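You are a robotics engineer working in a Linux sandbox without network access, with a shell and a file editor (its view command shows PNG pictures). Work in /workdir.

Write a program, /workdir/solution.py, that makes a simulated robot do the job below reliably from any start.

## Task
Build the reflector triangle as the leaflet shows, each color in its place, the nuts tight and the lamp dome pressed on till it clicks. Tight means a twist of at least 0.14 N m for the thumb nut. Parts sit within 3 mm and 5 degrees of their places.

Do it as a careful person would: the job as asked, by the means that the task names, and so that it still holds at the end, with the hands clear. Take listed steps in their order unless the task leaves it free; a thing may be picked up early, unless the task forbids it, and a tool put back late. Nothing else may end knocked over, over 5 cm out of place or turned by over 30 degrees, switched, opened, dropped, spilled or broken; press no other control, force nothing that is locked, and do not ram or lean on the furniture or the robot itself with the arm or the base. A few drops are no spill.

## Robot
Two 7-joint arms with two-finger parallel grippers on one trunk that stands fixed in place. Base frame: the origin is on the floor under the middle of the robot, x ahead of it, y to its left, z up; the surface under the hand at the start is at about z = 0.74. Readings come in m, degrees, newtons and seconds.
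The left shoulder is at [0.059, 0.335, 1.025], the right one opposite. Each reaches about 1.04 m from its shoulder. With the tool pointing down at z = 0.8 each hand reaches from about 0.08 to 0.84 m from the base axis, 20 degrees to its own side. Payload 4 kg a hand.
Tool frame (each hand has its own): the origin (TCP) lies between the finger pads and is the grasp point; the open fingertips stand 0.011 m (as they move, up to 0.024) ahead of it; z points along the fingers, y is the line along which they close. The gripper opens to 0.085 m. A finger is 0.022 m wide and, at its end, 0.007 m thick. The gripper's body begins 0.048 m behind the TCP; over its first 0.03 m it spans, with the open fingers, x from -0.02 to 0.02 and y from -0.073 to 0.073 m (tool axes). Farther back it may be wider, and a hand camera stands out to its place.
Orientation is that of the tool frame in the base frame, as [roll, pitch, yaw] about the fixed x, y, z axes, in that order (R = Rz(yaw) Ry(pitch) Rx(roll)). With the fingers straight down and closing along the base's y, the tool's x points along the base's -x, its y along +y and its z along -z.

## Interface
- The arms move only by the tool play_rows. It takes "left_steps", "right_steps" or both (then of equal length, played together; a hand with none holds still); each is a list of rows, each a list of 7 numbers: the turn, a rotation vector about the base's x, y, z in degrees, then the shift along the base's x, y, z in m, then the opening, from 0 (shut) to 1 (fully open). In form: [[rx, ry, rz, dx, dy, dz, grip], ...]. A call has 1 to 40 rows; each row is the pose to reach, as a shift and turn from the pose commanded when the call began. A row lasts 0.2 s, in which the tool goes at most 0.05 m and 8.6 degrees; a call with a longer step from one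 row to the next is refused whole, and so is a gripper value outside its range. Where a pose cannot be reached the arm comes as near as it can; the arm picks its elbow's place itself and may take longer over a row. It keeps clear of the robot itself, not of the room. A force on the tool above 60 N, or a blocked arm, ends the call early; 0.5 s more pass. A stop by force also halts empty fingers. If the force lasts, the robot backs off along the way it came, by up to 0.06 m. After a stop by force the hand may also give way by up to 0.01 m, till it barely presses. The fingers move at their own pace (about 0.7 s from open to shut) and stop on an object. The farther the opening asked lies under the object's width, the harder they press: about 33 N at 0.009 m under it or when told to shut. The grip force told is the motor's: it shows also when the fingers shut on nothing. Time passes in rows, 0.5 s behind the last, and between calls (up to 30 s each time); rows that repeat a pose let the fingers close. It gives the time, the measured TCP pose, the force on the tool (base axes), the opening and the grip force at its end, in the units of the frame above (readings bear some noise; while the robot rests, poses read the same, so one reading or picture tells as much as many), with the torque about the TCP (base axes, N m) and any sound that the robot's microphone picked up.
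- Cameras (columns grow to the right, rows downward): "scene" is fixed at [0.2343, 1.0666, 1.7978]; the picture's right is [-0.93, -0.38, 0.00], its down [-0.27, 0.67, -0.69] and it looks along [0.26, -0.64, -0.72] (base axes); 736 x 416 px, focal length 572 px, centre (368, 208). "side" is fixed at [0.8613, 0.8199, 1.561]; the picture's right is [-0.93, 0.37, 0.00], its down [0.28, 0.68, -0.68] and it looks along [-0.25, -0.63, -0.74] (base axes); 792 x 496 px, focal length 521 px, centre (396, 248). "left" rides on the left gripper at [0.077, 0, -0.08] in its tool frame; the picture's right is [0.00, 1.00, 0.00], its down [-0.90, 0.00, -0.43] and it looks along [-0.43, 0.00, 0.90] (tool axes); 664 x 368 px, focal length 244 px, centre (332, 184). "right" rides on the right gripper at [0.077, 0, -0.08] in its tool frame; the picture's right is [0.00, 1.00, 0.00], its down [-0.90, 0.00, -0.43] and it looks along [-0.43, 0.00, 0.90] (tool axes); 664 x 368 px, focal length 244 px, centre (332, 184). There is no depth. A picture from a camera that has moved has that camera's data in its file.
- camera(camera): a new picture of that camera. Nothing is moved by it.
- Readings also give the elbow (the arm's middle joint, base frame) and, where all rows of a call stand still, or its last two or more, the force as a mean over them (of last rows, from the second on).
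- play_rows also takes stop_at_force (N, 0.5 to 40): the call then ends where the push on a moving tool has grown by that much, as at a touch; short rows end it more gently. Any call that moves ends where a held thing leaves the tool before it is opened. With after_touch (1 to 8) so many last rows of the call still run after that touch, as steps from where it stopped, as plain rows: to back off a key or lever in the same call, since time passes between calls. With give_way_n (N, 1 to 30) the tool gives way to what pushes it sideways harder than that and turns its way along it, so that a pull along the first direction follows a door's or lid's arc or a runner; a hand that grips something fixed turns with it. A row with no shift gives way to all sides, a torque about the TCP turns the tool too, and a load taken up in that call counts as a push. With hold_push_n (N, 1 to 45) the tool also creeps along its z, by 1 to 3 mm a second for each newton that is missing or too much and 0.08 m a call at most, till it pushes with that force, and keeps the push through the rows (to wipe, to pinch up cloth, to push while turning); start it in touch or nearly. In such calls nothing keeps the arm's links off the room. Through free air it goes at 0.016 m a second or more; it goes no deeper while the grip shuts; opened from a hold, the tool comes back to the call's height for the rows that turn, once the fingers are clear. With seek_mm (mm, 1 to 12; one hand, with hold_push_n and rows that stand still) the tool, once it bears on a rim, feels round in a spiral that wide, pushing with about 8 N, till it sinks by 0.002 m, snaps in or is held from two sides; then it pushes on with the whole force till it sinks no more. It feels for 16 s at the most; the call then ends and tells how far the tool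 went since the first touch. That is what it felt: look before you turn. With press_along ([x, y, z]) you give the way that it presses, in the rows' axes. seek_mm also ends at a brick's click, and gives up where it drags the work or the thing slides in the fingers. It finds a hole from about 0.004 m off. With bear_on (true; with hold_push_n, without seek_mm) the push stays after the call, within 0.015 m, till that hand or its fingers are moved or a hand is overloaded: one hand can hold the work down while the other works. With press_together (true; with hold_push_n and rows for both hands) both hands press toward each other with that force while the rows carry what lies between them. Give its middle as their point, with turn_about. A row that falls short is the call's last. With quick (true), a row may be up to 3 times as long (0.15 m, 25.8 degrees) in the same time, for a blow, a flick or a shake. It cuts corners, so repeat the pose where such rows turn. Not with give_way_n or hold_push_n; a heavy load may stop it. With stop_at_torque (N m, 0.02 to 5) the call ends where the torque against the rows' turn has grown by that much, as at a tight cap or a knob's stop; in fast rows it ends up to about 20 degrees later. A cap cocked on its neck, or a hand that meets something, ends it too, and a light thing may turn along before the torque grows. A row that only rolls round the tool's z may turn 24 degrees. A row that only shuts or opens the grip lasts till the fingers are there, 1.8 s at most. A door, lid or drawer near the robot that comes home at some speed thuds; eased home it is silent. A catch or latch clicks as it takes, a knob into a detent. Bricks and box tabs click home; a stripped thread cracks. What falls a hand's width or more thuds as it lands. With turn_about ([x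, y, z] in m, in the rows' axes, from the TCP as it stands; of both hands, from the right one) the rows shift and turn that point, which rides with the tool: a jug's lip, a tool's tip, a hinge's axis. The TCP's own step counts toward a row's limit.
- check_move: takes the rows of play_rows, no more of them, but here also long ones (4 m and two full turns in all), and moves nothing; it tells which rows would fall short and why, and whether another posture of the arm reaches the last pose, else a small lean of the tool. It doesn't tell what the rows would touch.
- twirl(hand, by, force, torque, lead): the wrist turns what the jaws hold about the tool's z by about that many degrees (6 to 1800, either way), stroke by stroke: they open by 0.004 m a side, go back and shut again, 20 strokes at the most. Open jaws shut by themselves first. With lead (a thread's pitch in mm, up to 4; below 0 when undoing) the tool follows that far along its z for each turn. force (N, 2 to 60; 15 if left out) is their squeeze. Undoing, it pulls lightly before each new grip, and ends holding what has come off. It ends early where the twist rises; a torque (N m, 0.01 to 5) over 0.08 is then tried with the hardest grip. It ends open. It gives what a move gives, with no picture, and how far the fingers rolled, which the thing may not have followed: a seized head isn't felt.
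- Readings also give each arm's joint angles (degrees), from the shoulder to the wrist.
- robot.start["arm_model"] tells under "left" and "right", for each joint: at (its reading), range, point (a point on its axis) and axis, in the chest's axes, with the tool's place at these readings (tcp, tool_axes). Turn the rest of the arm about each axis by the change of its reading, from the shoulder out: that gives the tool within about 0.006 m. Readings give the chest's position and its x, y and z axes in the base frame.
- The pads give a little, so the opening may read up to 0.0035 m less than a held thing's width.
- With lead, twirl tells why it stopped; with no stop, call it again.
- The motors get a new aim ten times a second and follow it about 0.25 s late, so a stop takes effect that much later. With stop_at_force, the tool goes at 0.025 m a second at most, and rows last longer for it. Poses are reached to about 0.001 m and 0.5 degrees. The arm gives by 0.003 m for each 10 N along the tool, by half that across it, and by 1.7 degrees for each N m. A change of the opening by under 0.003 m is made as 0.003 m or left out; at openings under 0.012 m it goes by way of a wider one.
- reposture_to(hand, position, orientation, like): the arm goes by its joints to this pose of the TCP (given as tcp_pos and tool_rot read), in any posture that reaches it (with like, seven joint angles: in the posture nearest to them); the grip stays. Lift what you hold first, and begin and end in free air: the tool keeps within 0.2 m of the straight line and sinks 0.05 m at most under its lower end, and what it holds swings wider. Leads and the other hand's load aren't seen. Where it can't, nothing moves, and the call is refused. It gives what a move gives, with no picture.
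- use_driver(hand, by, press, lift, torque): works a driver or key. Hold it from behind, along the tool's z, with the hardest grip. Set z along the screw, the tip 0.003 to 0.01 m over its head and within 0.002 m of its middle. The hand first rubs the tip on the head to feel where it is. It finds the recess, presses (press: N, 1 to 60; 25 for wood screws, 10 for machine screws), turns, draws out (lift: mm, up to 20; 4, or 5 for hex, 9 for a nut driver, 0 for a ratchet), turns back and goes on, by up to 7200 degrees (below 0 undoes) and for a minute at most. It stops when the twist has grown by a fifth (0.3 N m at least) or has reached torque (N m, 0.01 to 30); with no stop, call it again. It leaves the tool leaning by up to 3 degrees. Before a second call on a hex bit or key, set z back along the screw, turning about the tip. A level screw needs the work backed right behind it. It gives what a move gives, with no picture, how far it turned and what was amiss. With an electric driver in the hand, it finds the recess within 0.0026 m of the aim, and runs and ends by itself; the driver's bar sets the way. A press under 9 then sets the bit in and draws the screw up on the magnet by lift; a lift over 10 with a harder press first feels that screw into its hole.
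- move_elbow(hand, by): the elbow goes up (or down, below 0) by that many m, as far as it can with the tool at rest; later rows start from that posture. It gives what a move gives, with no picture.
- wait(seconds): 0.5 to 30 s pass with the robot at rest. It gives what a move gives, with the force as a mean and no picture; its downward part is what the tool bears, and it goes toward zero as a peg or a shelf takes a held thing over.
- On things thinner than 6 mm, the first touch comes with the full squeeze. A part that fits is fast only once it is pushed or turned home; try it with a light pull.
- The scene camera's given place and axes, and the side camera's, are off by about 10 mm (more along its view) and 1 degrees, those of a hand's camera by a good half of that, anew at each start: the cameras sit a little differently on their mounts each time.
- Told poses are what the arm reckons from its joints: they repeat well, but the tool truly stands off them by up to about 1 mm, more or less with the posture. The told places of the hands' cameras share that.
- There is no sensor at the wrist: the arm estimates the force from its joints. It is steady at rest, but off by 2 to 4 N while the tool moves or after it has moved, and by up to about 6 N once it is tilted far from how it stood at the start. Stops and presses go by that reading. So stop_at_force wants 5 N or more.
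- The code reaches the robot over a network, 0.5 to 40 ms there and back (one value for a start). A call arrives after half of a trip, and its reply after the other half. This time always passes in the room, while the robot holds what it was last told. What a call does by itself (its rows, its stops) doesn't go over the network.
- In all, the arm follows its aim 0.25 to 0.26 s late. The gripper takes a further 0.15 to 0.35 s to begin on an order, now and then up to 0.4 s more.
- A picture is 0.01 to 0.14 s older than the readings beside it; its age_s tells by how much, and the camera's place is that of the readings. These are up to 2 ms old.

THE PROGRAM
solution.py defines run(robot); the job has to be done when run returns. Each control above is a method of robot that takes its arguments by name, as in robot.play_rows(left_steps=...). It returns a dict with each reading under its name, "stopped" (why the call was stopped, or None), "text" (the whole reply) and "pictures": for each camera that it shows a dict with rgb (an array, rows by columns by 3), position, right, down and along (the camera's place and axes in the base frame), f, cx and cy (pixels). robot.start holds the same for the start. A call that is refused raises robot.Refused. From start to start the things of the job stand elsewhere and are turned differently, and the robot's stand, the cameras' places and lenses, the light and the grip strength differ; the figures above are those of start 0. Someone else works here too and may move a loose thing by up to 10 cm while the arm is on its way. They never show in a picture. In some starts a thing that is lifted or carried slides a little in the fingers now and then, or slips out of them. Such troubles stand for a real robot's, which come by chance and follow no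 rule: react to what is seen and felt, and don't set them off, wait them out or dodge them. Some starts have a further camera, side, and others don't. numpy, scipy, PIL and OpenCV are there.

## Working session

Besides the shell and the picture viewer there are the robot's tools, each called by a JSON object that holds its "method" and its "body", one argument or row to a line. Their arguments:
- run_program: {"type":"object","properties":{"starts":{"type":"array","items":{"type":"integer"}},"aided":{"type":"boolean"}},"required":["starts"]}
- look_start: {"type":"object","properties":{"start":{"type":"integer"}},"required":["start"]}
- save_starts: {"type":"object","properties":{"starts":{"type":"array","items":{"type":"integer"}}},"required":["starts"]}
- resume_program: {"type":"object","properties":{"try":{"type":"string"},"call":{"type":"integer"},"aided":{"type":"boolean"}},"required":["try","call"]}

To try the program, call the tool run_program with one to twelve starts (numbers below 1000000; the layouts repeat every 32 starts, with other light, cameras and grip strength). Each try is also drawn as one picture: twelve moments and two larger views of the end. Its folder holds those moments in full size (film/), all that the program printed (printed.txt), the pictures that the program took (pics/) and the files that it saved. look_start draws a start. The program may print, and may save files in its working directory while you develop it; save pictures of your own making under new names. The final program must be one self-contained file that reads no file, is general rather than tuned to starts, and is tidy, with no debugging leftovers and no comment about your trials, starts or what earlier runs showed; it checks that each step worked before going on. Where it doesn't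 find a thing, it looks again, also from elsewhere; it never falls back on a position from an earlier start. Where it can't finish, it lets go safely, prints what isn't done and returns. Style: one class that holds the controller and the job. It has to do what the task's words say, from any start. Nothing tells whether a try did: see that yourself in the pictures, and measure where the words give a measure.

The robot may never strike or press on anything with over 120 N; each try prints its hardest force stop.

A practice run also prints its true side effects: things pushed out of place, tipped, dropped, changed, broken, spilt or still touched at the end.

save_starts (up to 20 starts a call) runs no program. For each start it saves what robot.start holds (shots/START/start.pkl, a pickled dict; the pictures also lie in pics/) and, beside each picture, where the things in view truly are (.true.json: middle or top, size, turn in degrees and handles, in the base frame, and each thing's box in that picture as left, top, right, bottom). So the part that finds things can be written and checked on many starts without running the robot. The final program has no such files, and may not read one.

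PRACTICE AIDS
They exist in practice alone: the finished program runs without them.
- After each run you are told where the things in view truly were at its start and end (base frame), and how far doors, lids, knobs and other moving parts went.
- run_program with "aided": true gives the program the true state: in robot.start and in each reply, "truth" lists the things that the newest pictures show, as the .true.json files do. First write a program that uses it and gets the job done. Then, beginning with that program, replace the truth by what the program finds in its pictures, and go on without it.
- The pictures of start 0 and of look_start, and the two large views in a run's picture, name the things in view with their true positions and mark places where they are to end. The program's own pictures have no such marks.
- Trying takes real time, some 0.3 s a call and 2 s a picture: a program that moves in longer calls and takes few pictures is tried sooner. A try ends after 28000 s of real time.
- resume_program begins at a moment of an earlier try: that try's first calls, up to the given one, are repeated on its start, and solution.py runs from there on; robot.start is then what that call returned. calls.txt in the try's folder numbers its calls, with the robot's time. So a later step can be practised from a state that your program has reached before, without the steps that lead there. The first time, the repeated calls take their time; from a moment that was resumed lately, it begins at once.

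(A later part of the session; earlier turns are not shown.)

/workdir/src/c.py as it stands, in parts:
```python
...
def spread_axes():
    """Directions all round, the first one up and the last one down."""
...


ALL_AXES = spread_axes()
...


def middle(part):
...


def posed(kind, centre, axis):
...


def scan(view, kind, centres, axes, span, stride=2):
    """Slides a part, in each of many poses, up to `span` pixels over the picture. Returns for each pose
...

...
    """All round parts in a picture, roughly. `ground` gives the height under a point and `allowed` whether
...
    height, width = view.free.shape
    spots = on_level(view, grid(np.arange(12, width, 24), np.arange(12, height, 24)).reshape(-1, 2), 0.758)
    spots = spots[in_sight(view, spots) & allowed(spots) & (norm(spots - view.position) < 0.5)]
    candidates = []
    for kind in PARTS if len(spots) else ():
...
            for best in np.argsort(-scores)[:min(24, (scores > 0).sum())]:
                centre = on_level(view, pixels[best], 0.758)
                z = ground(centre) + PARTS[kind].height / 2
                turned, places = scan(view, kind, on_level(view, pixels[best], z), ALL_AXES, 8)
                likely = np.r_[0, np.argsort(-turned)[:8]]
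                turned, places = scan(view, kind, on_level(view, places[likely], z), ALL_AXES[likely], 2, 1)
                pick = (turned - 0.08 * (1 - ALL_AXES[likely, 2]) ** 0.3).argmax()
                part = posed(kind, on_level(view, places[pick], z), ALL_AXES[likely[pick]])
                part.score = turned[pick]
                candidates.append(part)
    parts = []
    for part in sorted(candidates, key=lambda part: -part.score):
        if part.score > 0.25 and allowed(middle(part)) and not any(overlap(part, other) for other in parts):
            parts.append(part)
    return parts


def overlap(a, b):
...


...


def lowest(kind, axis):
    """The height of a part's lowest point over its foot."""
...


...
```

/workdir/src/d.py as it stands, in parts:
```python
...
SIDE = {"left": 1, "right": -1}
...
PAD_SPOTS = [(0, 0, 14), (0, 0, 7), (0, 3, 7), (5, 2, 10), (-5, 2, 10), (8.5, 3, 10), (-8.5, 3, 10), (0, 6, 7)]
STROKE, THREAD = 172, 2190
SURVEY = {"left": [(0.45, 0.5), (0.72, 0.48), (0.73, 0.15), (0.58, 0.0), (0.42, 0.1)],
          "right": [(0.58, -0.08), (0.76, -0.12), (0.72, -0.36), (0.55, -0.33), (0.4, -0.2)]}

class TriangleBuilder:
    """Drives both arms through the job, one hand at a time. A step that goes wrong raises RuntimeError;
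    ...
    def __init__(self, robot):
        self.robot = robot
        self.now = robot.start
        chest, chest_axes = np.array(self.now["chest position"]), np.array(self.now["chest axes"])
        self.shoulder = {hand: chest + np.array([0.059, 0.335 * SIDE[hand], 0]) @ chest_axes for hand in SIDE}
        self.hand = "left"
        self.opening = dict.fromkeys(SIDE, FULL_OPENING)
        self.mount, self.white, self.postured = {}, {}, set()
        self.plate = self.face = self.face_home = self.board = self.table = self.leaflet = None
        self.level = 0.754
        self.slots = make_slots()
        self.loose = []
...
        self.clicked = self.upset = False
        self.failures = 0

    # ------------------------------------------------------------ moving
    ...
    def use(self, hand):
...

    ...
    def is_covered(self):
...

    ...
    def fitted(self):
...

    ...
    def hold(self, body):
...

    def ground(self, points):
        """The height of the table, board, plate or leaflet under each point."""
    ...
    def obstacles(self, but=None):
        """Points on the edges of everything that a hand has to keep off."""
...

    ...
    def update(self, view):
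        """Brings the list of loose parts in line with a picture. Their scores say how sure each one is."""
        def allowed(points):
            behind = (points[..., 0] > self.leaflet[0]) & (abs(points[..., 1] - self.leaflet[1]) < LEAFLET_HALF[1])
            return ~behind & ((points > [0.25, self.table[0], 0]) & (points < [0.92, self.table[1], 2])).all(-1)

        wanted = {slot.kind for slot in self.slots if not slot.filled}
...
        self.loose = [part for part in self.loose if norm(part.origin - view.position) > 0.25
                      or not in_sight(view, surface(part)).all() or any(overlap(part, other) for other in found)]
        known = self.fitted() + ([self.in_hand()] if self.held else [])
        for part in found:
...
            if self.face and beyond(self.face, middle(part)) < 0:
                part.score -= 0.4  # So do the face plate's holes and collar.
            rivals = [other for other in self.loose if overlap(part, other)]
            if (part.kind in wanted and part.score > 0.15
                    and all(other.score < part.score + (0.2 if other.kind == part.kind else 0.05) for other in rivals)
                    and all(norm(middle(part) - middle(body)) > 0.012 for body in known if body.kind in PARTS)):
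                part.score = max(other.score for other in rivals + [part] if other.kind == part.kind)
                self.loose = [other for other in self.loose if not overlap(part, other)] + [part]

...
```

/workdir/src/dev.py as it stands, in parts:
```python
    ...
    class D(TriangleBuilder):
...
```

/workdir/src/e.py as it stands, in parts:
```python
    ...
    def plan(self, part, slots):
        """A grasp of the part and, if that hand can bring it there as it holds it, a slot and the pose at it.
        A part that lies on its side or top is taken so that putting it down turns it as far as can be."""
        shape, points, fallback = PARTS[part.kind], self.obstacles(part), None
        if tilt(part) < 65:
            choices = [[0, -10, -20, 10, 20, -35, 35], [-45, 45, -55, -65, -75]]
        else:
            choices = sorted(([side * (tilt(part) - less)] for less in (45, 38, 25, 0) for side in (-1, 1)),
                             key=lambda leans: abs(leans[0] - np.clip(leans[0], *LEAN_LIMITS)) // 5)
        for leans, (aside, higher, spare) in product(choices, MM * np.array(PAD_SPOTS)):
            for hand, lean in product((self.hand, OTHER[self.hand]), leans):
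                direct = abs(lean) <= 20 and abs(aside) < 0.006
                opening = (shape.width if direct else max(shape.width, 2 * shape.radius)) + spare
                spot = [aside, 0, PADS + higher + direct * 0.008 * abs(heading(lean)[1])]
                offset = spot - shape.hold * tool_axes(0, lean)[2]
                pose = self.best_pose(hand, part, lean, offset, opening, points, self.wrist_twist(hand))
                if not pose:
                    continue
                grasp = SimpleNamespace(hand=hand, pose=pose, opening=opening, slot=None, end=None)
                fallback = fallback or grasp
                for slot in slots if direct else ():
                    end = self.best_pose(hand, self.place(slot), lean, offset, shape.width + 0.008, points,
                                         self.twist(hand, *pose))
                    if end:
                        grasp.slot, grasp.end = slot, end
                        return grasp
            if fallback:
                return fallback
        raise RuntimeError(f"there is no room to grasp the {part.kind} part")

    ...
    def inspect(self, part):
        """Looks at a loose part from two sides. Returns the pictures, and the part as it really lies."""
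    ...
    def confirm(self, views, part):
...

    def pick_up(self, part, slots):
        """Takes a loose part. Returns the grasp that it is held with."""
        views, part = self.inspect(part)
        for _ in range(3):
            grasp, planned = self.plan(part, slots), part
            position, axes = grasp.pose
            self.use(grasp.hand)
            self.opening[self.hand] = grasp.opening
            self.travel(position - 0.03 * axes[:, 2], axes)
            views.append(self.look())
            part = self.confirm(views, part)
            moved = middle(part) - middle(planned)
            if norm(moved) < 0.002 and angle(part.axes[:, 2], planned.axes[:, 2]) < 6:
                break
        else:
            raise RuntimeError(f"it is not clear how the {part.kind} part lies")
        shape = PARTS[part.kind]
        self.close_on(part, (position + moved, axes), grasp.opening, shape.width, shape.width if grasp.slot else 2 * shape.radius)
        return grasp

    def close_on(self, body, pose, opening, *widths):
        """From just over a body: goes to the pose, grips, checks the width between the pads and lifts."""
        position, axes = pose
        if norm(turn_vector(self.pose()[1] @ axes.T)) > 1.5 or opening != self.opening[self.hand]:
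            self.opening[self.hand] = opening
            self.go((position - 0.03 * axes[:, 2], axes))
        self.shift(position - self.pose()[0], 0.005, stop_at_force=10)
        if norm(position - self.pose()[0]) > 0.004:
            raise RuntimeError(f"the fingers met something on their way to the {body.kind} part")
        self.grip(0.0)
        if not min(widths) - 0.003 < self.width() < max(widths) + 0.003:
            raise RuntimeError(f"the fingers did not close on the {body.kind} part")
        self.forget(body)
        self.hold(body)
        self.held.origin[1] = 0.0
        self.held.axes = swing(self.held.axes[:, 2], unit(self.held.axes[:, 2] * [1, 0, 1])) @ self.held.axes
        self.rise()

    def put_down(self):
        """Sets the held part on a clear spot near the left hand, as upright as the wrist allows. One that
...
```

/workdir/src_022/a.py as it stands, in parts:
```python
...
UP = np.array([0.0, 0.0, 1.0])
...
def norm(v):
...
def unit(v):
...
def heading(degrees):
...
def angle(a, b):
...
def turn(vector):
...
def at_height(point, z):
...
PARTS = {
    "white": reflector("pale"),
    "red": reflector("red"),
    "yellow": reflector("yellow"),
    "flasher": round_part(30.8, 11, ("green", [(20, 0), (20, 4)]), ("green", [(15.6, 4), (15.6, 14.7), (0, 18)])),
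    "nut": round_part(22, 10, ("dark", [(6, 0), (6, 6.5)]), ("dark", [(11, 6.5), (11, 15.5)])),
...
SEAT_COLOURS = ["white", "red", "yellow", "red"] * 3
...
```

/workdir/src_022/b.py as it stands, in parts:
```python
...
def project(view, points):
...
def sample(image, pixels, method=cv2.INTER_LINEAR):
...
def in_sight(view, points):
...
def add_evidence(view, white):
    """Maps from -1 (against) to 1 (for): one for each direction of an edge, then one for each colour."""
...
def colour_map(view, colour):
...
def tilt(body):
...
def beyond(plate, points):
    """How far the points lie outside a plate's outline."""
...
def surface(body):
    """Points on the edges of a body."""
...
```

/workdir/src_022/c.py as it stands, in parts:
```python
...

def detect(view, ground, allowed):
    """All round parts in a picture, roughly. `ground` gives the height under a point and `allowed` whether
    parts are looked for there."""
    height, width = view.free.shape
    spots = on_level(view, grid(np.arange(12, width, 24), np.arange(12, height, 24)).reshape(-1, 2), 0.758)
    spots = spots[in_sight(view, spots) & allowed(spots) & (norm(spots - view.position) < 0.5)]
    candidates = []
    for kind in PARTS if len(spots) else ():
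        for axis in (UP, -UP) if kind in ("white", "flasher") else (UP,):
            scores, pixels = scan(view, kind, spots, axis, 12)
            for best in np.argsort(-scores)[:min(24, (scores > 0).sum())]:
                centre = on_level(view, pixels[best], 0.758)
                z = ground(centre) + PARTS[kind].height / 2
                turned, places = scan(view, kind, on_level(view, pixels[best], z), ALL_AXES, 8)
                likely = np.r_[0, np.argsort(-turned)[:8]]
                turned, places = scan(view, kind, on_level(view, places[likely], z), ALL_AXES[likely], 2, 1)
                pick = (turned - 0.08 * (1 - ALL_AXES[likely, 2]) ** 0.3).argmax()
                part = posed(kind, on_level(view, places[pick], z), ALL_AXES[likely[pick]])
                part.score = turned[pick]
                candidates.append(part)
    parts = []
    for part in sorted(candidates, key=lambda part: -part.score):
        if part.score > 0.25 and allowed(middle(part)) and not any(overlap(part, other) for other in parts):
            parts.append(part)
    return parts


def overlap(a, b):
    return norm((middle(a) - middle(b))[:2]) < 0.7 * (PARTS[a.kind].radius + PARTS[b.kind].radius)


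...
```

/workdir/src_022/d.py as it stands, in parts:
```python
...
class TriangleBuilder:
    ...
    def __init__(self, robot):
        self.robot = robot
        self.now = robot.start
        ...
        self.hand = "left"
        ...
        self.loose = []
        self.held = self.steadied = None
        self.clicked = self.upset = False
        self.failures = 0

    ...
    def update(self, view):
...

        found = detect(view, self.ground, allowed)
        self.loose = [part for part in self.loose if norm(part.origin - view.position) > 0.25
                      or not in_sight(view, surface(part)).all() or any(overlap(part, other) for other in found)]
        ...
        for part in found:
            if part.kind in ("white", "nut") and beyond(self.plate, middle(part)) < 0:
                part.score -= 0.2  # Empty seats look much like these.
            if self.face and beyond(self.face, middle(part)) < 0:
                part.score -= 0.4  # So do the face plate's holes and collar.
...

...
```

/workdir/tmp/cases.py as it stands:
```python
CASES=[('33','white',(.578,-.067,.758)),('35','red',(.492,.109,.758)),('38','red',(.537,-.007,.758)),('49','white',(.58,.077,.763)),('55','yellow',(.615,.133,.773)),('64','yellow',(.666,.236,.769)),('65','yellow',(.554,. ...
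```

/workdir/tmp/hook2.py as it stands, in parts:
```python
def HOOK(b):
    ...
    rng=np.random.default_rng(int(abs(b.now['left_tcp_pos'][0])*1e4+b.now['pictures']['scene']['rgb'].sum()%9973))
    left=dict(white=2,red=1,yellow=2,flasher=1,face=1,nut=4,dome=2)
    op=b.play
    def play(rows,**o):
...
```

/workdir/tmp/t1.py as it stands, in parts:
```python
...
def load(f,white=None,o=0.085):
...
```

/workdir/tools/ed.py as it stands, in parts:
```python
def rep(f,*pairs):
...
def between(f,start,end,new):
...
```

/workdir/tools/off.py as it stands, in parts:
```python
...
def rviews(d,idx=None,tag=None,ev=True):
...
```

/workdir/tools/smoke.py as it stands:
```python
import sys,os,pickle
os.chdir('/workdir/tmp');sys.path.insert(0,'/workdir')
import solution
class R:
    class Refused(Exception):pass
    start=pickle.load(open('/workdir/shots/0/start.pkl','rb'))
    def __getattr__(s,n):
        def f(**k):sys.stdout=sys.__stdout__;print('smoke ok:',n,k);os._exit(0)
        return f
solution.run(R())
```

View /workdir/tmp/m.png

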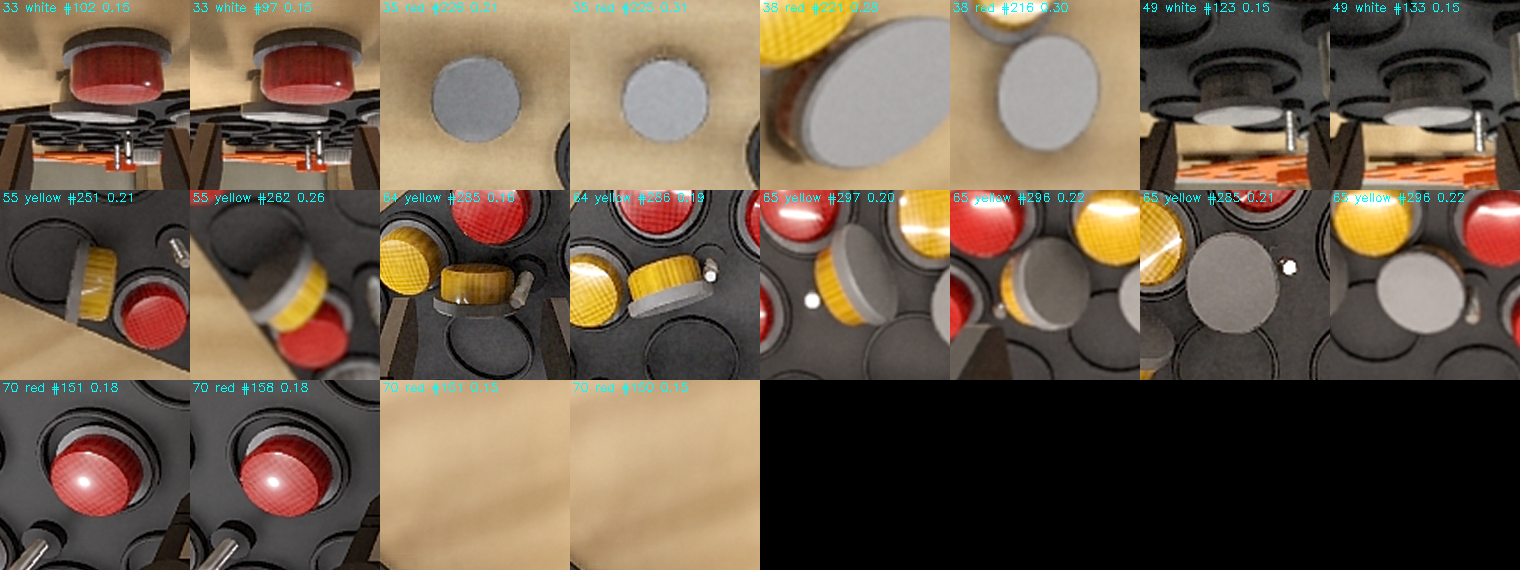

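```bash
cd /workdir && cat tools/ed.py && cat > tmp/ed30.py <<'EOF'
exec(open('tools/ed.py').read())
rep('c','''ALL_AXES = spread_axes()
''','''ALL_AXES = spread_axes()
POSTURES = [[UP], [-UP], [turn(slant * heading(45.0 * i + slant / 2)) @ UP for slant in (45, 90, 135) for i in range(8)]]
''')
rep('c','''def detect(view, ground, allowed):
    """All round parts in a picture, roughly. `ground` gives the height under a point and `allowed` whether
    parts are looked for there."""''','''def detect(view, ground, allowed, astray):
    """All round parts in a picture, roughly. `ground` gives the height under a point and `allowed` whether
    parts are looked for there. The kind that has gone astray is looked for in every posture."""''')
rep('c','''        for axis in (UP, -UP) if kind in ("white", "flasher") else (UP,):
            scores, pixels = scan(view, kind, spots, axis, 12)
''','''        for axes in POSTURES[:3 if kind == astray else 2 if kind in ("white", "flasher") else 1]:
            scores, pixels = map(np.array, zip(*(scan(view, kind, spots, axis, 12) for axis in axes)))
            scores, pixels = scores.max(0), pixels[scores.argmax(0), np.arange(len(spots))]
''')
rep('c','''    return norm((middle(a) - middle(b))[:2]) < 0.7 * (PARTS[a.kind].radius + PARTS[b.kind].radius)
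''','''    gap = at_height(middle(a) - middle(b), 0)
    return norm(gap) < 0.035 and norm(gap) <= 0.35 * sum(np.ptp(surface(part) @ unit(gap)) for part in (a, b))


def darkness(view, part):
    """From -1 to 1, how dark the picture is where the part should be."""
    return sample(colour_map(view, "dark"), project(view, 0.7 * surface(part) + 0.3 * middle(part))[None]).mean()
''')
rep('d','''        found = detect(view, self.ground, allowed)
''','''        wanted = {slot.kind for slot in self.slots if not slot.filled}
        astray = self.astray if self.astray in wanted else None
        found = detect(view, self.ground, allowed, astray)
''')
rep('d','''        wanted = {slot.kind for slot in self.slots if not slot.filled}
        known =''','''        known =''')
rep('d','''            if part.kind in ("white", "nut") and beyond(self.plate, middle(part)) < 0:
                part.score -= 0.2  # Empty seats look much like these.
''','''            if {part.kind, astray} <= set(SEAT_COLOURS) and tilt(part) > 150:
                part.kind = astray  # From behind, all reflectors look alike.
            if beyond(self.plate, middle(part)) < 0 and not self.is_covered() and darkness(view, part) > 0.5:
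                part.score -= 0.4  # Empty seats look much like parts.
''')
rep('d','''        self.held = self.steadied = None
''','''        self.held = self.steadied = self.astray = None
''')
EOF
python3 tmp/ed30.py; grep -n "astray" src/*.py | wc -l
```

```text
def rep(f,*pairs):
    p='/workdir/src/'+f+'.py';s=open(p).read()
    for a,b in zip(pairs[::2],pairs[1::2]):
        assert s.count(a)==1,(s.count(a),a);s=s.replace(a,b)
    open(p,'w').write(s)
def between(f,start,end,new):
    p='/workdir/src/'+f+'.py';s=open(p).read();assert s.count(start)==1,start;i=s.index(start);j=s.index(end,i+1)
    open(p,'w').write(s[:i]+new+s[j:])
8
```

```bash
cd /workdir && cat > tmp/ed31.py <<'EOF'
exec(open('tools/ed.py').read())
rep('e','''        self.upset = False
        if self.board''','''        self.upset = False
        self.astray = next((slot.kind for slot in self.slots if not slot.filled), None)
        if self.board''')
EOF
python3 tmp/ed31.py
cat > tmp/lib2.py <<'EOF'
exec(open('/workdir/tools/off.py').read())
exec(''.join(open('/workdir/src/'+n+'.py').read() for n in 'de'))
def builder(D,clock):
    b=TriangleBuilder.__new__(TriangleBuilder);b.astray=None
    c,s=max([x for x in D['snaps'] if x[0]<=clock],key=lambda x:x[0]);vars(b).update(pickle.loads(s));b.held=None
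    b.now={h+'_joint angles':[0,0,0,0,0,0,0] for h in SIDE};return b
def ds(p):return f'{p.kind}{middle(p).round(3).tolist()} t{tilt(p):.0f} sc{p.score:.2f} su{p.support:.2f}'
EOF
cat > tmp/v1.py <<'EOF'
exec(open('tmp/lib2.py').read());exec(open('tmp/cases.py').read())
for d,k,c in CASES[:-1]:
    d='runs/023_start'+d;n=len(pickle.load(open(d+'/rec.pkl','rb'))['rec']);V,D=rviews(d,range(n-22,n),ev=False);c=np.array(c)
    V=[v for v in V if in_sight(v,c[None]).all() and ('recover' in v.tag or 'survey' in v.tag)]
    V=sorted(V,key=lambda v:norm(v.position-c));V=[V[0],V[len(V)//2]] if V else []
    print(d[-2:],k,c)
    for v in V:
        add_evidence(v,v.white);b=builder(D,v.clock);b.astray=k;b.loose=[];t=time.time();b.update(v)
        print(f'   #{v.i} {norm(v.position-c):.2f} {time.time()-t:.1f}s',[('*' if norm(middle(p)-c)<0.02 else '')+ds(p)[:-7] for p in b.loose if p.kind==k or norm(middle(p)-c)<0.02])
EOF
python3 -u tmp/v1.py
```

```text
33 white [ 0.578 -0.067  0.758]
   #108 0.20 3.4s ['*white[0.574, -0.062, 0.758] t135 sc0.88']
   #89 0.27 3.4s ['*white[0.576, -0.071, 0.758] t115 sc0.47']
35 red [0.492 0.109 0.758]
   #226 0.21 3.0s []
   #208 0.33 2.9s []
38 red [ 0.537 -0.007  0.758]
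   #209 0.24 3.3s []
   #222 0.30 3.0s []
49 white [0.58  0.077 0.763]
   #119 0.20 3.2s ['*white[0.576, 0.08, 0.765] t135 sc0.66', 'white[0.691, 0.07, 0.765] t135 sc0.28']
   #129 0.21 2.6s ['*white[0.579, 0.082, 0.765] t135 sc0.82']
55 yellow [0.615 0.133 0.773]
   #251 0.21 3.6s ['*yellow[0.62, 0.131, 0.764] t80 sc0.46']
   #243 0.34 2.9s ['*yellow[0.618, 0.142, 0.764] t80 sc0.33', 'yellow[0.767, 0.063, 0.764] t60 sc0.26']
64 yellow [0.666 0.236 0.769]
   #286 0.19 2.9s ['*yellow[0.665, 0.237, 0.764] t115 sc0.65']
   #282 0.41 3.1s ['*yellow[0.668, 0.234, 0.764] t158 sc0.64']
65 yellow [0.554 0.053 0.769]
   #297 0.20 2.9s ['yellow[0.559, 0.102, 0.764] t158 sc0.78', '*yellow[0.553, 0.051, 0.764] t115 sc0.41']
   #286 0.30 2.6s ['yellow[0.558, 0.102, 0.764] t180 sc0.80']
65 yellow [0.559 0.102 0.765]
   #285 0.21 3.0s ['*yellow[0.56, 0.103, 0.764] t158 sc0.89']
   #295 0.32 3.4s ['yellow[0.557, 0.051, 0.764] t115 sc0.63', '*yellow[0.567, 0.1, 0.764] t115 sc0.50']
70 red [0.576 0.218 0.763]
   #152 0.21 2.9s ['*red[0.576, 0.217, 0.764] t0 sc0.74', 'red[0.604, 0.163, 0.764] t158 sc0.60', 'red[0.565, 0.145, 0.764] t158 sc0.56', 'red[0.608, 0.079, 0.758] t12 sc0.42']
   #146 0.21 2.9s ['*red[0.576, 0.216, 0.764] t0 sc0.82', 'red[0.567, 0.144, 0.764] t158 sc0.64']
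```

```bash
cd /workdir && cat > tmp/v2.py <<'EOF'
exec(open('tmp/lib2.py').read());exec(open('tmp/cases.py').read())
for (d,k,c),idx in zip(CASES[1:3],((226,208,225),(209,222,216,221))):
    V,D=rviews('runs/023_start'+d,idx);c=np.array(c)
    for v in V:
        b=builder(D,v.clock)
        f=detect(v,b.ground,lambda p:norm(p-c)<0.05,'red')
        print(d,v.i,[s.kind for s in b.slots if not s.filled][:2],[ds(p) for p in f],[(kk,a[2],round(float(scan(v,kk,c,a,4,1)[0][0]),2)) for kk in('white','red','yellow') for a in (UP,-UP)],sample(v.image,project(v,c[None])[None]).round(2))
EOF
python3 -u tmp/v2.py
```

```text
35 208 ['red', 'yellow'] ['white[0.498, 0.113, 0.758] t115 sc0.77 su0.00'] [('white', np.float64(1.0), 0.51), ('white', np.float64(-1.0), 0.66), ('red', np.float64(1.0), -0.05), ('red', np.float64(-1.0), 0.66), ('yellow', np.float64(1.0), -0.05), ('yellow', np.float64(-1.0), 0.66)] [[[0.75 0.75 0.82]]]
35 225 ['red', 'yellow'] ['white[0.497, 0.109, 0.758] t135 sc0.66 su0.00'] [('white', np.float64(1.0), 0.47), ('white', np.float64(-1.0), 0.5), ('red', np.float64(1.0), -0.05), ('red', np.float64(-1.0), 0.5), ('yellow', np.float64(1.0), -0.05), ('yellow', np.float64(-1.0), 0.5)] [[[0.82 0.85 0.91]]]
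35 226 ['red', 'yellow'] ['white[0.497, 0.109, 0.758] t135 sc0.82 su0.00'] [('white', np.float64(1.0), 0.22), ('white', np.float64(-1.0), 0.76), ('red', np.float64(1.0), -0.31), ('red', np.float64(-1.0), 0.76), ('yellow', np.float64(1.0), -0.31), ('yellow', np.float64(-1.0), 0.76)] [[[0.56 0.57 0.6 ]]]
38 209 ['red', 'yellow'] ['yellow[0.504, -0.019, 0.758] t0 sc0.80 su0.00', 'white[0.544, -0.009, 0.758] t24 sc0.32 su0.00'] [('white', np.float64(1.0), 0.04), ('white', np.float64(-1.0), 0.19), ('red', np.float64(1.0), -0.37), ('red', np.float64(-1.0), 0.21), ('yellow', np.float64(1.0), -0.4), ('yellow', np.float64(-1.0), 0.19)] [[[0.87 0.89 0.96]]]
38 216 ['red', 'yellow'] ['white[0.54, -0.007, 0.758] t158 sc0.68 su0.00'] [('white', np.float64(1.0), 0.37), ('white', np.float64(-1.0), 0.52), ('red', np.float64(1.0), -0.14), ('red', np.float64(-1.0), 0.52), ('yellow', np.float64(1.0), -0.14), ('yellow', np.float64(-1.0), 0.52)] [[[0.84 0.85 0.9 ]]]
38 221 ['red', 'yellow'] ['yellow[0.502, -0.018, 0.758] t0 sc0.85 su0.00', 'white[0.536, -0.007, 0.758] t180 sc0.56 su0.00'] [('white', np.float64(1.0), 0.07), ('white', np.float64(-1.0), 0.54), ('red', np.float64(1.0), -0.37), ('red', np.float64(-1.0), 0.54), ('yellow', np.float64(1.0), -0.37), ('yellow', np.float64(-1.0), 0.51)] [[[0.83 0.84 0.9 ]]]
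38 222 ['red', 'yellow'] ['yellow[0.502, -0.02, 0.758] t0 sc0.79 su0.00', 'red[0.538, -0.006, 0.758] t180 sc0.29 su0.00'] [('white', np.float64(1.0), -0.07), ('white', np.float64(-1.0), 0.21), ('red', np.float64(1.0), -0.32), ('red', np.float64(-1.0), 0.25), ('yellow', np.float64(1.0), -0.38), ('yellow', np.float64(-1.0), 0.21)] [[[0.81 0.82 0.88]]]
```

```bash
cd /workdir && cat > tmp/ed32.py <<'EOF'
exec(open('tools/ed.py').read())
rep('d','tilt(part) > 150:','tilt(part) > 100:')
EOF
python3 tmp/ed32.py; cat tmp/u4.py; for s in 33 49 64; do echo == $s; python3 tools/brief.py runs/023_start$s | tail -22 | cut -c1-170; done
```

```text
exec(open('/workdir/tools/off.py').read());exec(open('src/d.py').read()+open('src/e.py').read())
class F(TriangleBuilder):
    def pose(s):return s.P
    def width(s):return s.W
    def travel(s,p,a):s.P=(p,a)
    def creep(s,b):s.P=(s.P[0]-0.012*UP,s.P[1])
    def grip(s,o):pass
    def release(s):pass
    def look(s):return None
rng=np.random.default_rng(int(sys.argv[1]))
st=pickle.load(open('shots/0/start.pkl','rb'))
for d in ('101','103','81','99','98','100'):
  D=pickle.load(open(f'runs/021_start{d}/rec.pkl','rb'))
  for k in range(14):
    b=F(SimpleNamespace(start=st));vars(b).update(vars(state(D,130)))
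    kind=rng.choice(['red','red','red','nut','flasher','dome'])
    for _ in range(999):
        B=b.board;mode=rng.integers(5) if kind!='red' else rng.integers(4)
        yr=(B[0,1]-0.03,b.plate.origin[1]-0.15) if kind in('red','nut') else (b.plate.origin[1]-0.2,B[1,1]-0.1)
        if mode==0:c=np.r_[B[1,0]+rng.uniform(0.003,0.012),rng.uniform(*yr),.749];ax=turn([0,rng.uniform(17,29),0])@UP
        elif mode==1:c=np.r_[rng.uniform(B[0,0],B[1,0]),B[0,1]-rng.uniform(0.003,0.012),.749];ax=turn([rng.uniform(17,29),0,0])@UP
        elif mode==2:c=np.r_[B[0,0]-rng.uniform(0.003,0.012),rng.uniform(*yr),.749];ax=turn([0,-rng.uniform(17,29),0])@UP
        elif mode==3:c=np.r_[B[1,0]+rng.uniform(0.025,0.07),rng.uniform(*yr),.74];ax=UP
        else:c=np.r_[B[1,0]-rng.uniform(0.015,0.03),rng.uniform(*yr),.749];ax=UP
        if mode in(0,3) and abs(c[1]-b.leaflet[1])<0.24:continue
        if min(norm((q.origin-c)[:2]) for q in b.loose if q.score>.35)>0.045 and beyond(b.face,c)>0.03:break
    p=thing(kind,c,swing(UP,unit(ax+[1e-6,0,0])));t0=time.time();o=f'{d} {kind} m{mode} t{tilt(p):.0f} {c[:2].round(2)} '
    try:
        b.hand=b.nearest_hand(c)
        for tw in (60,180,300):
            like=tool_axes(bearing(c-b.shoulder[b.hand])+tw);inw=np.sign(dot(like[:,1],c-b.shoulder[b.hand]))
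            b.look_at(middle(p),[0.03,0.06*inw,0.1],like);b.look_at(middle(p),[0.01,-0.025*inw,0.085],b.P[1])
        g=b.plan(p,[s for s in b.slots if s.kind==kind and not s.filled]);b.hand=g.hand;b.P=g.pose;b.W=2*PARTS[kind].radius;b.hold(p)
        o+=f'{g.hand[0]} lean {bearing(-b.held.axes[[2,0],2]):.0f} spot {((b.held.origin+b.held.axes[:,2]*PARTS[kind].hold)*1e3).round(0)[[0,2]]} '
        if g.slot:o+='direct'
        else:b.put_down();q=b.loose[-1];o+=f'-> t{tilt(q):.0f} at {q.origin[:2].round(2)} fall {1e3*(q.origin[2]+lowest(kind,q.axes[:,2])-b.ground(q.origin)):.0f}'
    except RuntimeError as e:o+='!!!'+str(e)
    if 'direct' not in o:print(o,f'{time.time()-t0:.1f}s')
== 33
0 white:
33 white:
63 white: SURVEY
104 white: #25(552,-400,740 t0 .44/0.91) [r lean0 tw298 direct] #26(552,-400,740 t0 .53/0.89) TEXTDROP white 11 16 ! white.
145 white: #30(642,-101,749 t0 .68/0.93) [l lean10 tw107 direct] #31(642,-101,749 t0 .74/0.92) CHECK[0.8,0.5,-0.6] p
183 white: #35(572,-168,749 t0 .65/0.90) [l lean10 tw104 direct] #36(578,-166,749 t0 0.10/0.42) !white part is not where it was seen.
203 white: #40(578,-66,766 t180 .68/0.79) [r lean135 tw63 stage] #41(579,-65,771 t180 .24/0.61) !white part is not where it was seen.
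235 white: #45(649,-169,749 t0 .59/0.87) [l lean20 tw130 direct] #46(648,-169,749 t0 .60/0.83) CHECK[1.0,0.7,-0.6] p
269 white: #50(578,-66,766 t180 .62/0.61) [r lean135 tw63 stage] #51(575,-64,770 t158 .22/0.49) !white part is not where it was seen.
299 white: #55(578,-66,767 t180 .61/0.75) [r lean135 tw63 stage] #56(577,-64,772 t159 .20/0.57) !white part is not where it was seen.
336 white: #60(577,-67,764 t138 .44/0.72) [l lean113 tw279 stage] #61(578,-66,768 t180 .46/0.48) [r lean135 tw74 stage] #62(578,-66,760 t0 .12/0.48) !white part is not wh
383 white: #66(578,-66,766 t180 .73/0.75) [r lean135 tw64 stage] #67(578,-65,772 t180 .26/0.58) !white part is not where it was seen.
420 white: #71(578,-65,766 t180 .63/0.68) [r lean135 tw63 stage] #72(578,-65,772 t180 .20/0.58) !white part is not where it was seen.
457 white: #76(578,-66,766 t180 .36/0.76) [r lean135 tw63 stage] #77(578,-68,761 t12 .25/0.52) !white part is not where it was seen.
495 white: #81(577,-66,766 t180 .69/0.70) [r lean135 tw64 stage] #82(575,-64,770 t158 .28/0.52) !white part is not where it was seen.
533 white: #86(578,-66,766 t180 .71/0.72) [r lean135 tw64 stage] #87(578,-65,772 t180 .22/0.51) !white part is not where it was seen.
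570 white: #91(578,-66,767 t180 .39/0.70) [r lean135 tw64 stage] #92(579,-67,762 t9 .26/0.51) !white part is not where it was seen.
606 white: #96(578,-66,766 t180 .65/0.73) [r lean135 tw64 stage] #97(579,-65,767 t180 .31/0.49) !white part is not where it was seen.
644 white: #101(578,-66,766 t180 .66/0.72) [r lean135 tw63 stage] #102(574,-65,772 t180 .22/0.61) !white part is not where it was seen.
681 white: #106(578,-66,766 t180 .41/0.74) [r lean135 tw64 stage] #107(578,-69,762 t11 .26/0.53) !white part is not where it was seen.
== 49
104 white: #25(486,-405,741 t0 .55/0.92) [r lean0 tw299 direct] #26(486,-405,741 t0 .54/0.89) TEXTDROP white 8 17 ! white.
145 white: #30(571,-169,750 t0 .61/0.84) [l lean10 tw104 direct] #31(571,-168,750 t0 .64/0.85) CHECK[0.0,1.5,-0.6] p p CHECK[0.1,-0.2,-0.1] p
195 white: #36(529,-194,767 t180 .72/0.75) [l lean135 tw39 stage] #37(530,-194,769 t180 .45/0.53) touch:put_down
224 white: #39(579,74,767 t35 .39/0.63) [l lean10 tw329 direct] #40(578,76,765 t0 .34/0.46) !white part is not where it was seen.
246 white: #44(579,75,773 t180 .66/0.76) [l lean135 tw118 stage] #45(579,75,774 t180 .38/0.60) !white part is not where it was seen.
268 white: #49(654,-98,750 t0 .66/0.89) [l lean10 tw136 direct] #50(655,-98,750 t0 .68/0.88) TEXTDROP white 4 7 ! white.
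297 white: #54(572,-40,757 t18 .66/0.87) [l lean10 tw146 direct] #55(572,-41,757 t18 .67/0.89) CHECK[0.2,1.1,0.1] p p p p CHECK[0.6,0.4,0.0] p p p p p p p p p !white part
369 white: #61(579,77,773 t180 .62/0.76) [l lean135 tw117 stage] #62(579,77,772 t180 .37/0.64) !white part is not where it was seen.
388 white: #66(578,78,773 t169 .61/0.88) [l lean124 tw120 stage] #67(579,76,773 t180 .27/0.63) !white part is not where it was seen.
409 white: #71(651,-39,750 t0 .70/0.88) [l lean0 tw62 direct] #72(652,-39,750 t0 .70/0.86) CHECK[1.2,0.6,-0.9] p p CHECK[0.3,-0.0,-0.6] p p
448 white: #77(579,77,773 t180 .78/0.83) [l lean135 tw57 stage] #78(578,78,774 t174 .63/0.76) !white part is not where it was seen.
468 white: #82(579,77,773 t180 .57/0.85) [l lean135 tw117 stage] #83(579,77,773 t180 .36/0.63) !white part is not where it was seen.
488 white: #87(579,76,773 t180 .52/0.70) [l lean135 tw117 stage] #88(579,76,773 t180 .34/0.60) !white part is not where it was seen.
509 white: #92(578,77,773 t180 .82/0.88) [l lean135 tw117 stage] #93(579,77,773 t180 .53/0.73) !white part is not where it was seen.
531 white: #97(579,77,773 t180 .64/0.79) [l lean135 tw117 stage] #98(579,77,773 t180 .39/0.65) !white part is not where it was seen.
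551 white: #102(579,77,773 t180 .52/0.68) [l lean135 tw117 stage] #103(579,77,773 t180 .29/0.59) !white part is not where it was seen.
574 white: #107(579,77,773 t180 .83/0.89) [l lean135 tw117 stage] #108(579,77,773 t180 .53/0.68) !white part is not where it was seen.
596 white: #112(579,77,773 t180 .72/0.78) [l lean135 tw117 stage] #113(579,77,772 t180 .44/0.64) !white part is not where it was seen.
616 white: #117(578,78,773 t168 .62/0.79) [r lean123 tw83 stage] #118(580,75,777 t180 .20/0.51) !white part is not where it was seen.
644 white: #122(579,78,773 t180 .85/0.89) [l lean135 tw117 stage] #123(579,78,772 t162 .52/0.63) !white part is not where it was seen.
672 white: #127(579,77,773 t180 .67/0.79) [l lean135 tw117 stage] #128(579,77,772 t180 .44/0.66) !white part is not where it was seen.
692 white: #132(580,77,773 t180 .40/0.75) [l lean135 tw117 stage] #133(579,77,772 t180 .23/0.66) !white part is not where it was seen.
== 64
530 red: #96(553,48,749 t0 .80/0.93) [l lean0 tw70 direct] #97(553,48,749 t0 .80/0.93) CHECK[0.8,-0.3,-0.4] p
557 red: #101(716,-175,749 t0 .79/0.92) [r lean0 tw276 stage] #102(716,-176,749 t0 .79/0.92)
584 red: #104(791,-179,749 t0 .82/0.91) [r lean10 tw228 stage] #105(791,-178,749 t0 .80/0.91)
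608 red: #107(657,52,749 t0 .79/0.95) [l lean0 tw65 direct] #108(658,52,749 t0 .83/0.94) CHECK[0.0,-0.4,-0.6] p
640 red: #112(626,-8,749 t0 .83/0.92) [l lean0 tw61 direct] #113(627,-8,749 t0 .82/0.94) CHECK[0.8,-0.3,-0.7] p
667 yellow: #117(709,-25,749 t0 .79/0.93) [l lean10 tw129 direct] #118(708,-25,749 t0 .76/0.92) CHECK[0.1,0.3,-0.2] p
696 yellow: #122(622,-86,749 t0 .68/0.92) [l lean0 tw107 direct] #123(623,-86,750 t0 .65/0.90) TEXTDROP yellow 7 16 ! yellow.
726 yellow: #127(645,111,749 t0 .65/0.90) [l lean0 tw141 direct] #128(645,111,750 t0 .64/0.92) TEXTDROP yellow 4 8 ! yellow.
756 yellow: #132(552,-19,749 t0 .71/0.95) [l lean0 tw146 direct] #133(552,-19,749 t0 .64/0.95) TEXT'stopped in row 6 (left hand): the held thing left the tool;  !left arm
783 yellow: #137(584,68,749 t0 .75/0.94) [l lean0 tw97 direct] #138(584,68,749 t0 .74/0.93) CHECK[0.2,-0.1,-0.8] p
812 yellow: SURVEY !ellow part is to be seen.
868 yellow: SURVEY !ellow part is to be seen.
924 yellow: SURVEY !ellow part is to be seen.
982 yellow: SURVEY !ellow part is to be seen.
1036 yellow: SURVEY !ellow part is to be seen.
1092 yellow: SURVEY !ellow part is to be seen.
1148 yellow: SURVEY !ellow part is to be seen.
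1207 yellow: SURVEY !ellow part is to be seen.
1262 yellow: SURVEY !ellow part is to be seen.
1318 yellow: SURVEY !ellow part is to be seen.
1374 yellow: SURVEY !ellow part is to be seen.
1430 yellow: SURVEY #284(660,231,773 t112 .59/0.92) [l lean112 tw211 stage] #285(660,232,773 t112 .48/0.88) !yellow part is not where it was seen.
```

```bash
cd /workdir && cat > tmp/ed33.py <<'EOF'
exec(open('tools/ed.py').read())
between('e','    def pick_up(self','    def close_on(','''    def pick_up(self, part, slots):
        """Takes a loose part, after a last look from just over it. Returns the grasp that it is held with."""
        views, part = self.inspect(part)
        for _ in range(3):
            grasp, planned = self.plan(part, slots), part
            position, axes = grasp.pose
            self.use(grasp.hand)
            self.opening[self.hand] = grasp.opening
            self.travel(position - 0.03 * axes[:, 2], axes)
            if tilt(part) < TOPPLED:  # A hand that is to turn a part over looks along the table and sees little.
                views.append(self.look())
                part = self.confirm(views, part)
            moved = middle(part) - middle(planned)
            if norm(moved) < 0.002 and angle(part.axes[:, 2], planned.axes[:, 2]) < 6:
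                break
        else:
            raise RuntimeError(f"it is not clear how the {part.kind} part lies")
        shape = PARTS[part.kind]
        self.close_on(part, (position + moved, axes), grasp.opening, shape.width, shape.width if grasp.slot else 2 * shape.radius)
        return grasp

''')
rep('e','if tilt(part) < 65:','if tilt(part) < TOPPLED:')
rep('d','STROKE, THREAD = 172, 2190\n','STROKE, THREAD = 172, 2190\nTOPPLED = 65\n')
EOF
python3 tmp/ed33.py
cat > tmp/v3.py <<'EOF'
exec(open('tmp/lib2.py').read())
class F(TriangleBuilder):
    def pose(s):return s.P
    def width(s):return s.W
    def travel(s,p,a):s.P=(p,a)
    def creep(s,b):s.P=(s.P[0]-0.012*UP,s.P[1])
    def grip(s,o):pass
    def release(s):pass
    def look(s):return None
rng=np.random.default_rng(int(sys.argv[1]));res={}
def inside(p,pts):
    l=(pts-p.origin)@p.axes;r=norm(l[:,:2]);pr=PARTS[p.kind].profile
    return ((l[:,2]>-0.0005)&(l[:,2]<pr[:,1].max())&(r<np.interp(l[:,2],pr[:,1]+1e-7*np.arange(len(pr)),pr[:,0])+0.001)).any()
for d in ('100','133','135'):
  D=pickle.load(open(f'runs/022_start{d}/rec.pkl','rb'))
  for k in range(int(sys.argv[2])):
    b=builder(D,130);b.__class__=F;b.loose=[]
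    n=rng.choice([1,5,8,9,11,12,14,16,17]);kind=b.slots[n].kind
    for i,s in enumerate(b.slots):s.filled=i<n
    if n>13:b.face=None
    t=rng.choice({'nut':[0,52,90,180],'dome':[0,180]}.get(kind,[0,105,105,170]));ax=turn(t*heading(rng.uniform(0,360)))@UP
    pts=np.vstack([surface(q)+UP*dz for q in b.fitted() if q.kind in PARTS for dz in (0,-.005)]+[b.obstacles()])
    for _ in range(999):
        c=b.plate.origin+np.r_[rng.uniform(-.14,.14,2),0]
        if beyond(b.plate,c)>-0.005:continue
        c[2]=b.ground(c)+ax[2]*PARTS[kind].height/2-lowest(kind,ax)+0.001;p=posed(kind,c,ax)
        while kind=='dome' and inside(p,pts):p.origin[2]+=0.001
        if not inside(p,pts):break
    p.score=1;b.loose=[p];t0=time.time();o=f'{d} n{n} {kind} t{t} {((c-b.plate.origin)@b.plate.axes*1e3)[:2].round()} '
    try:
        b.hand='left';g=b.plan(p,[s for s in b.slots if s.kind==kind and not s.filled]);b.hand=g.hand;b.P=g.pose;b.W=2*PARTS[kind].radius;b.hold(p);b.loose=[]
        if not g.slot:b.put_down()
        ok=1
    except RuntimeError as e:ok=0;print(o,str(e),f'{time.time()-t0:.1f}s')
    res.setdefault((kind,int(t)),[]).append(ok)
print({k:f'{sum(v)}/{len(v)}' for k,v in sorted(res.items())})
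EOF
timeout 550 python3 -u tmp/v3.py 1 30
```

```text
135 n14 nut t90 [-10.  29.]  there is no room to grasp the nut part 0.5s
{('dome', 0): '9/9', ('dome', 180): '4/4', ('flasher', 0): '2/2', ('flasher', 105): '8/8', ('flasher', 170): '5/5', ('nut', 0): '4/4', ('nut', 52): '1/1', ('nut', 90): '4/5', ('nut', 180): '4/4', ('red', 0): '3/3', ('red', 105): '15/15', ('red', 170): '2/2', ('white', 0): '3/3', ('white', 105): '3/3', ('white', 170): '3/3', ('yellow', 0): '4/4', ('yellow', 105): '11/11', ('yellow', 170): '4/4'}
```

```bash
cd /workdir && python3 - <<'EOF'
s=open('tmp/hook2.py').read()
s=s.replace("    left=dict(white=2,red=1,yellow=2,flasher=1,face=1,nut=4,dome=2)\n","""    mode=rng.integers(3)
    left=[dict(white=2,red=1,yellow=2,flasher=0,face=0,nut=0,dome=2),dict(white=0,red=0,yellow=0,flasher=1,face=0,nut=4,dome=1),dict(white=0,red=0,yellow=0,flasher=0,face=1,nut=2,dome=2)][mode]
    print('MODE',mode)
""")
open('tmp/hook3.py','w').write(s)
EOF
HOOK=tmp/hook3.py CAP=6500 python3 tools/build.py dev none 30 && python3 -u tools/smoke.py 2>&1 | tail -5
```

```text
smoke ok: reposture_to {'hand': 'left', 'position': [0.478666, 0.33502360000000003, 1.0248], 'orientation': [180, 0, -100], 'like': [0, 20, 0, 90, 0, 70, 100]}
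```

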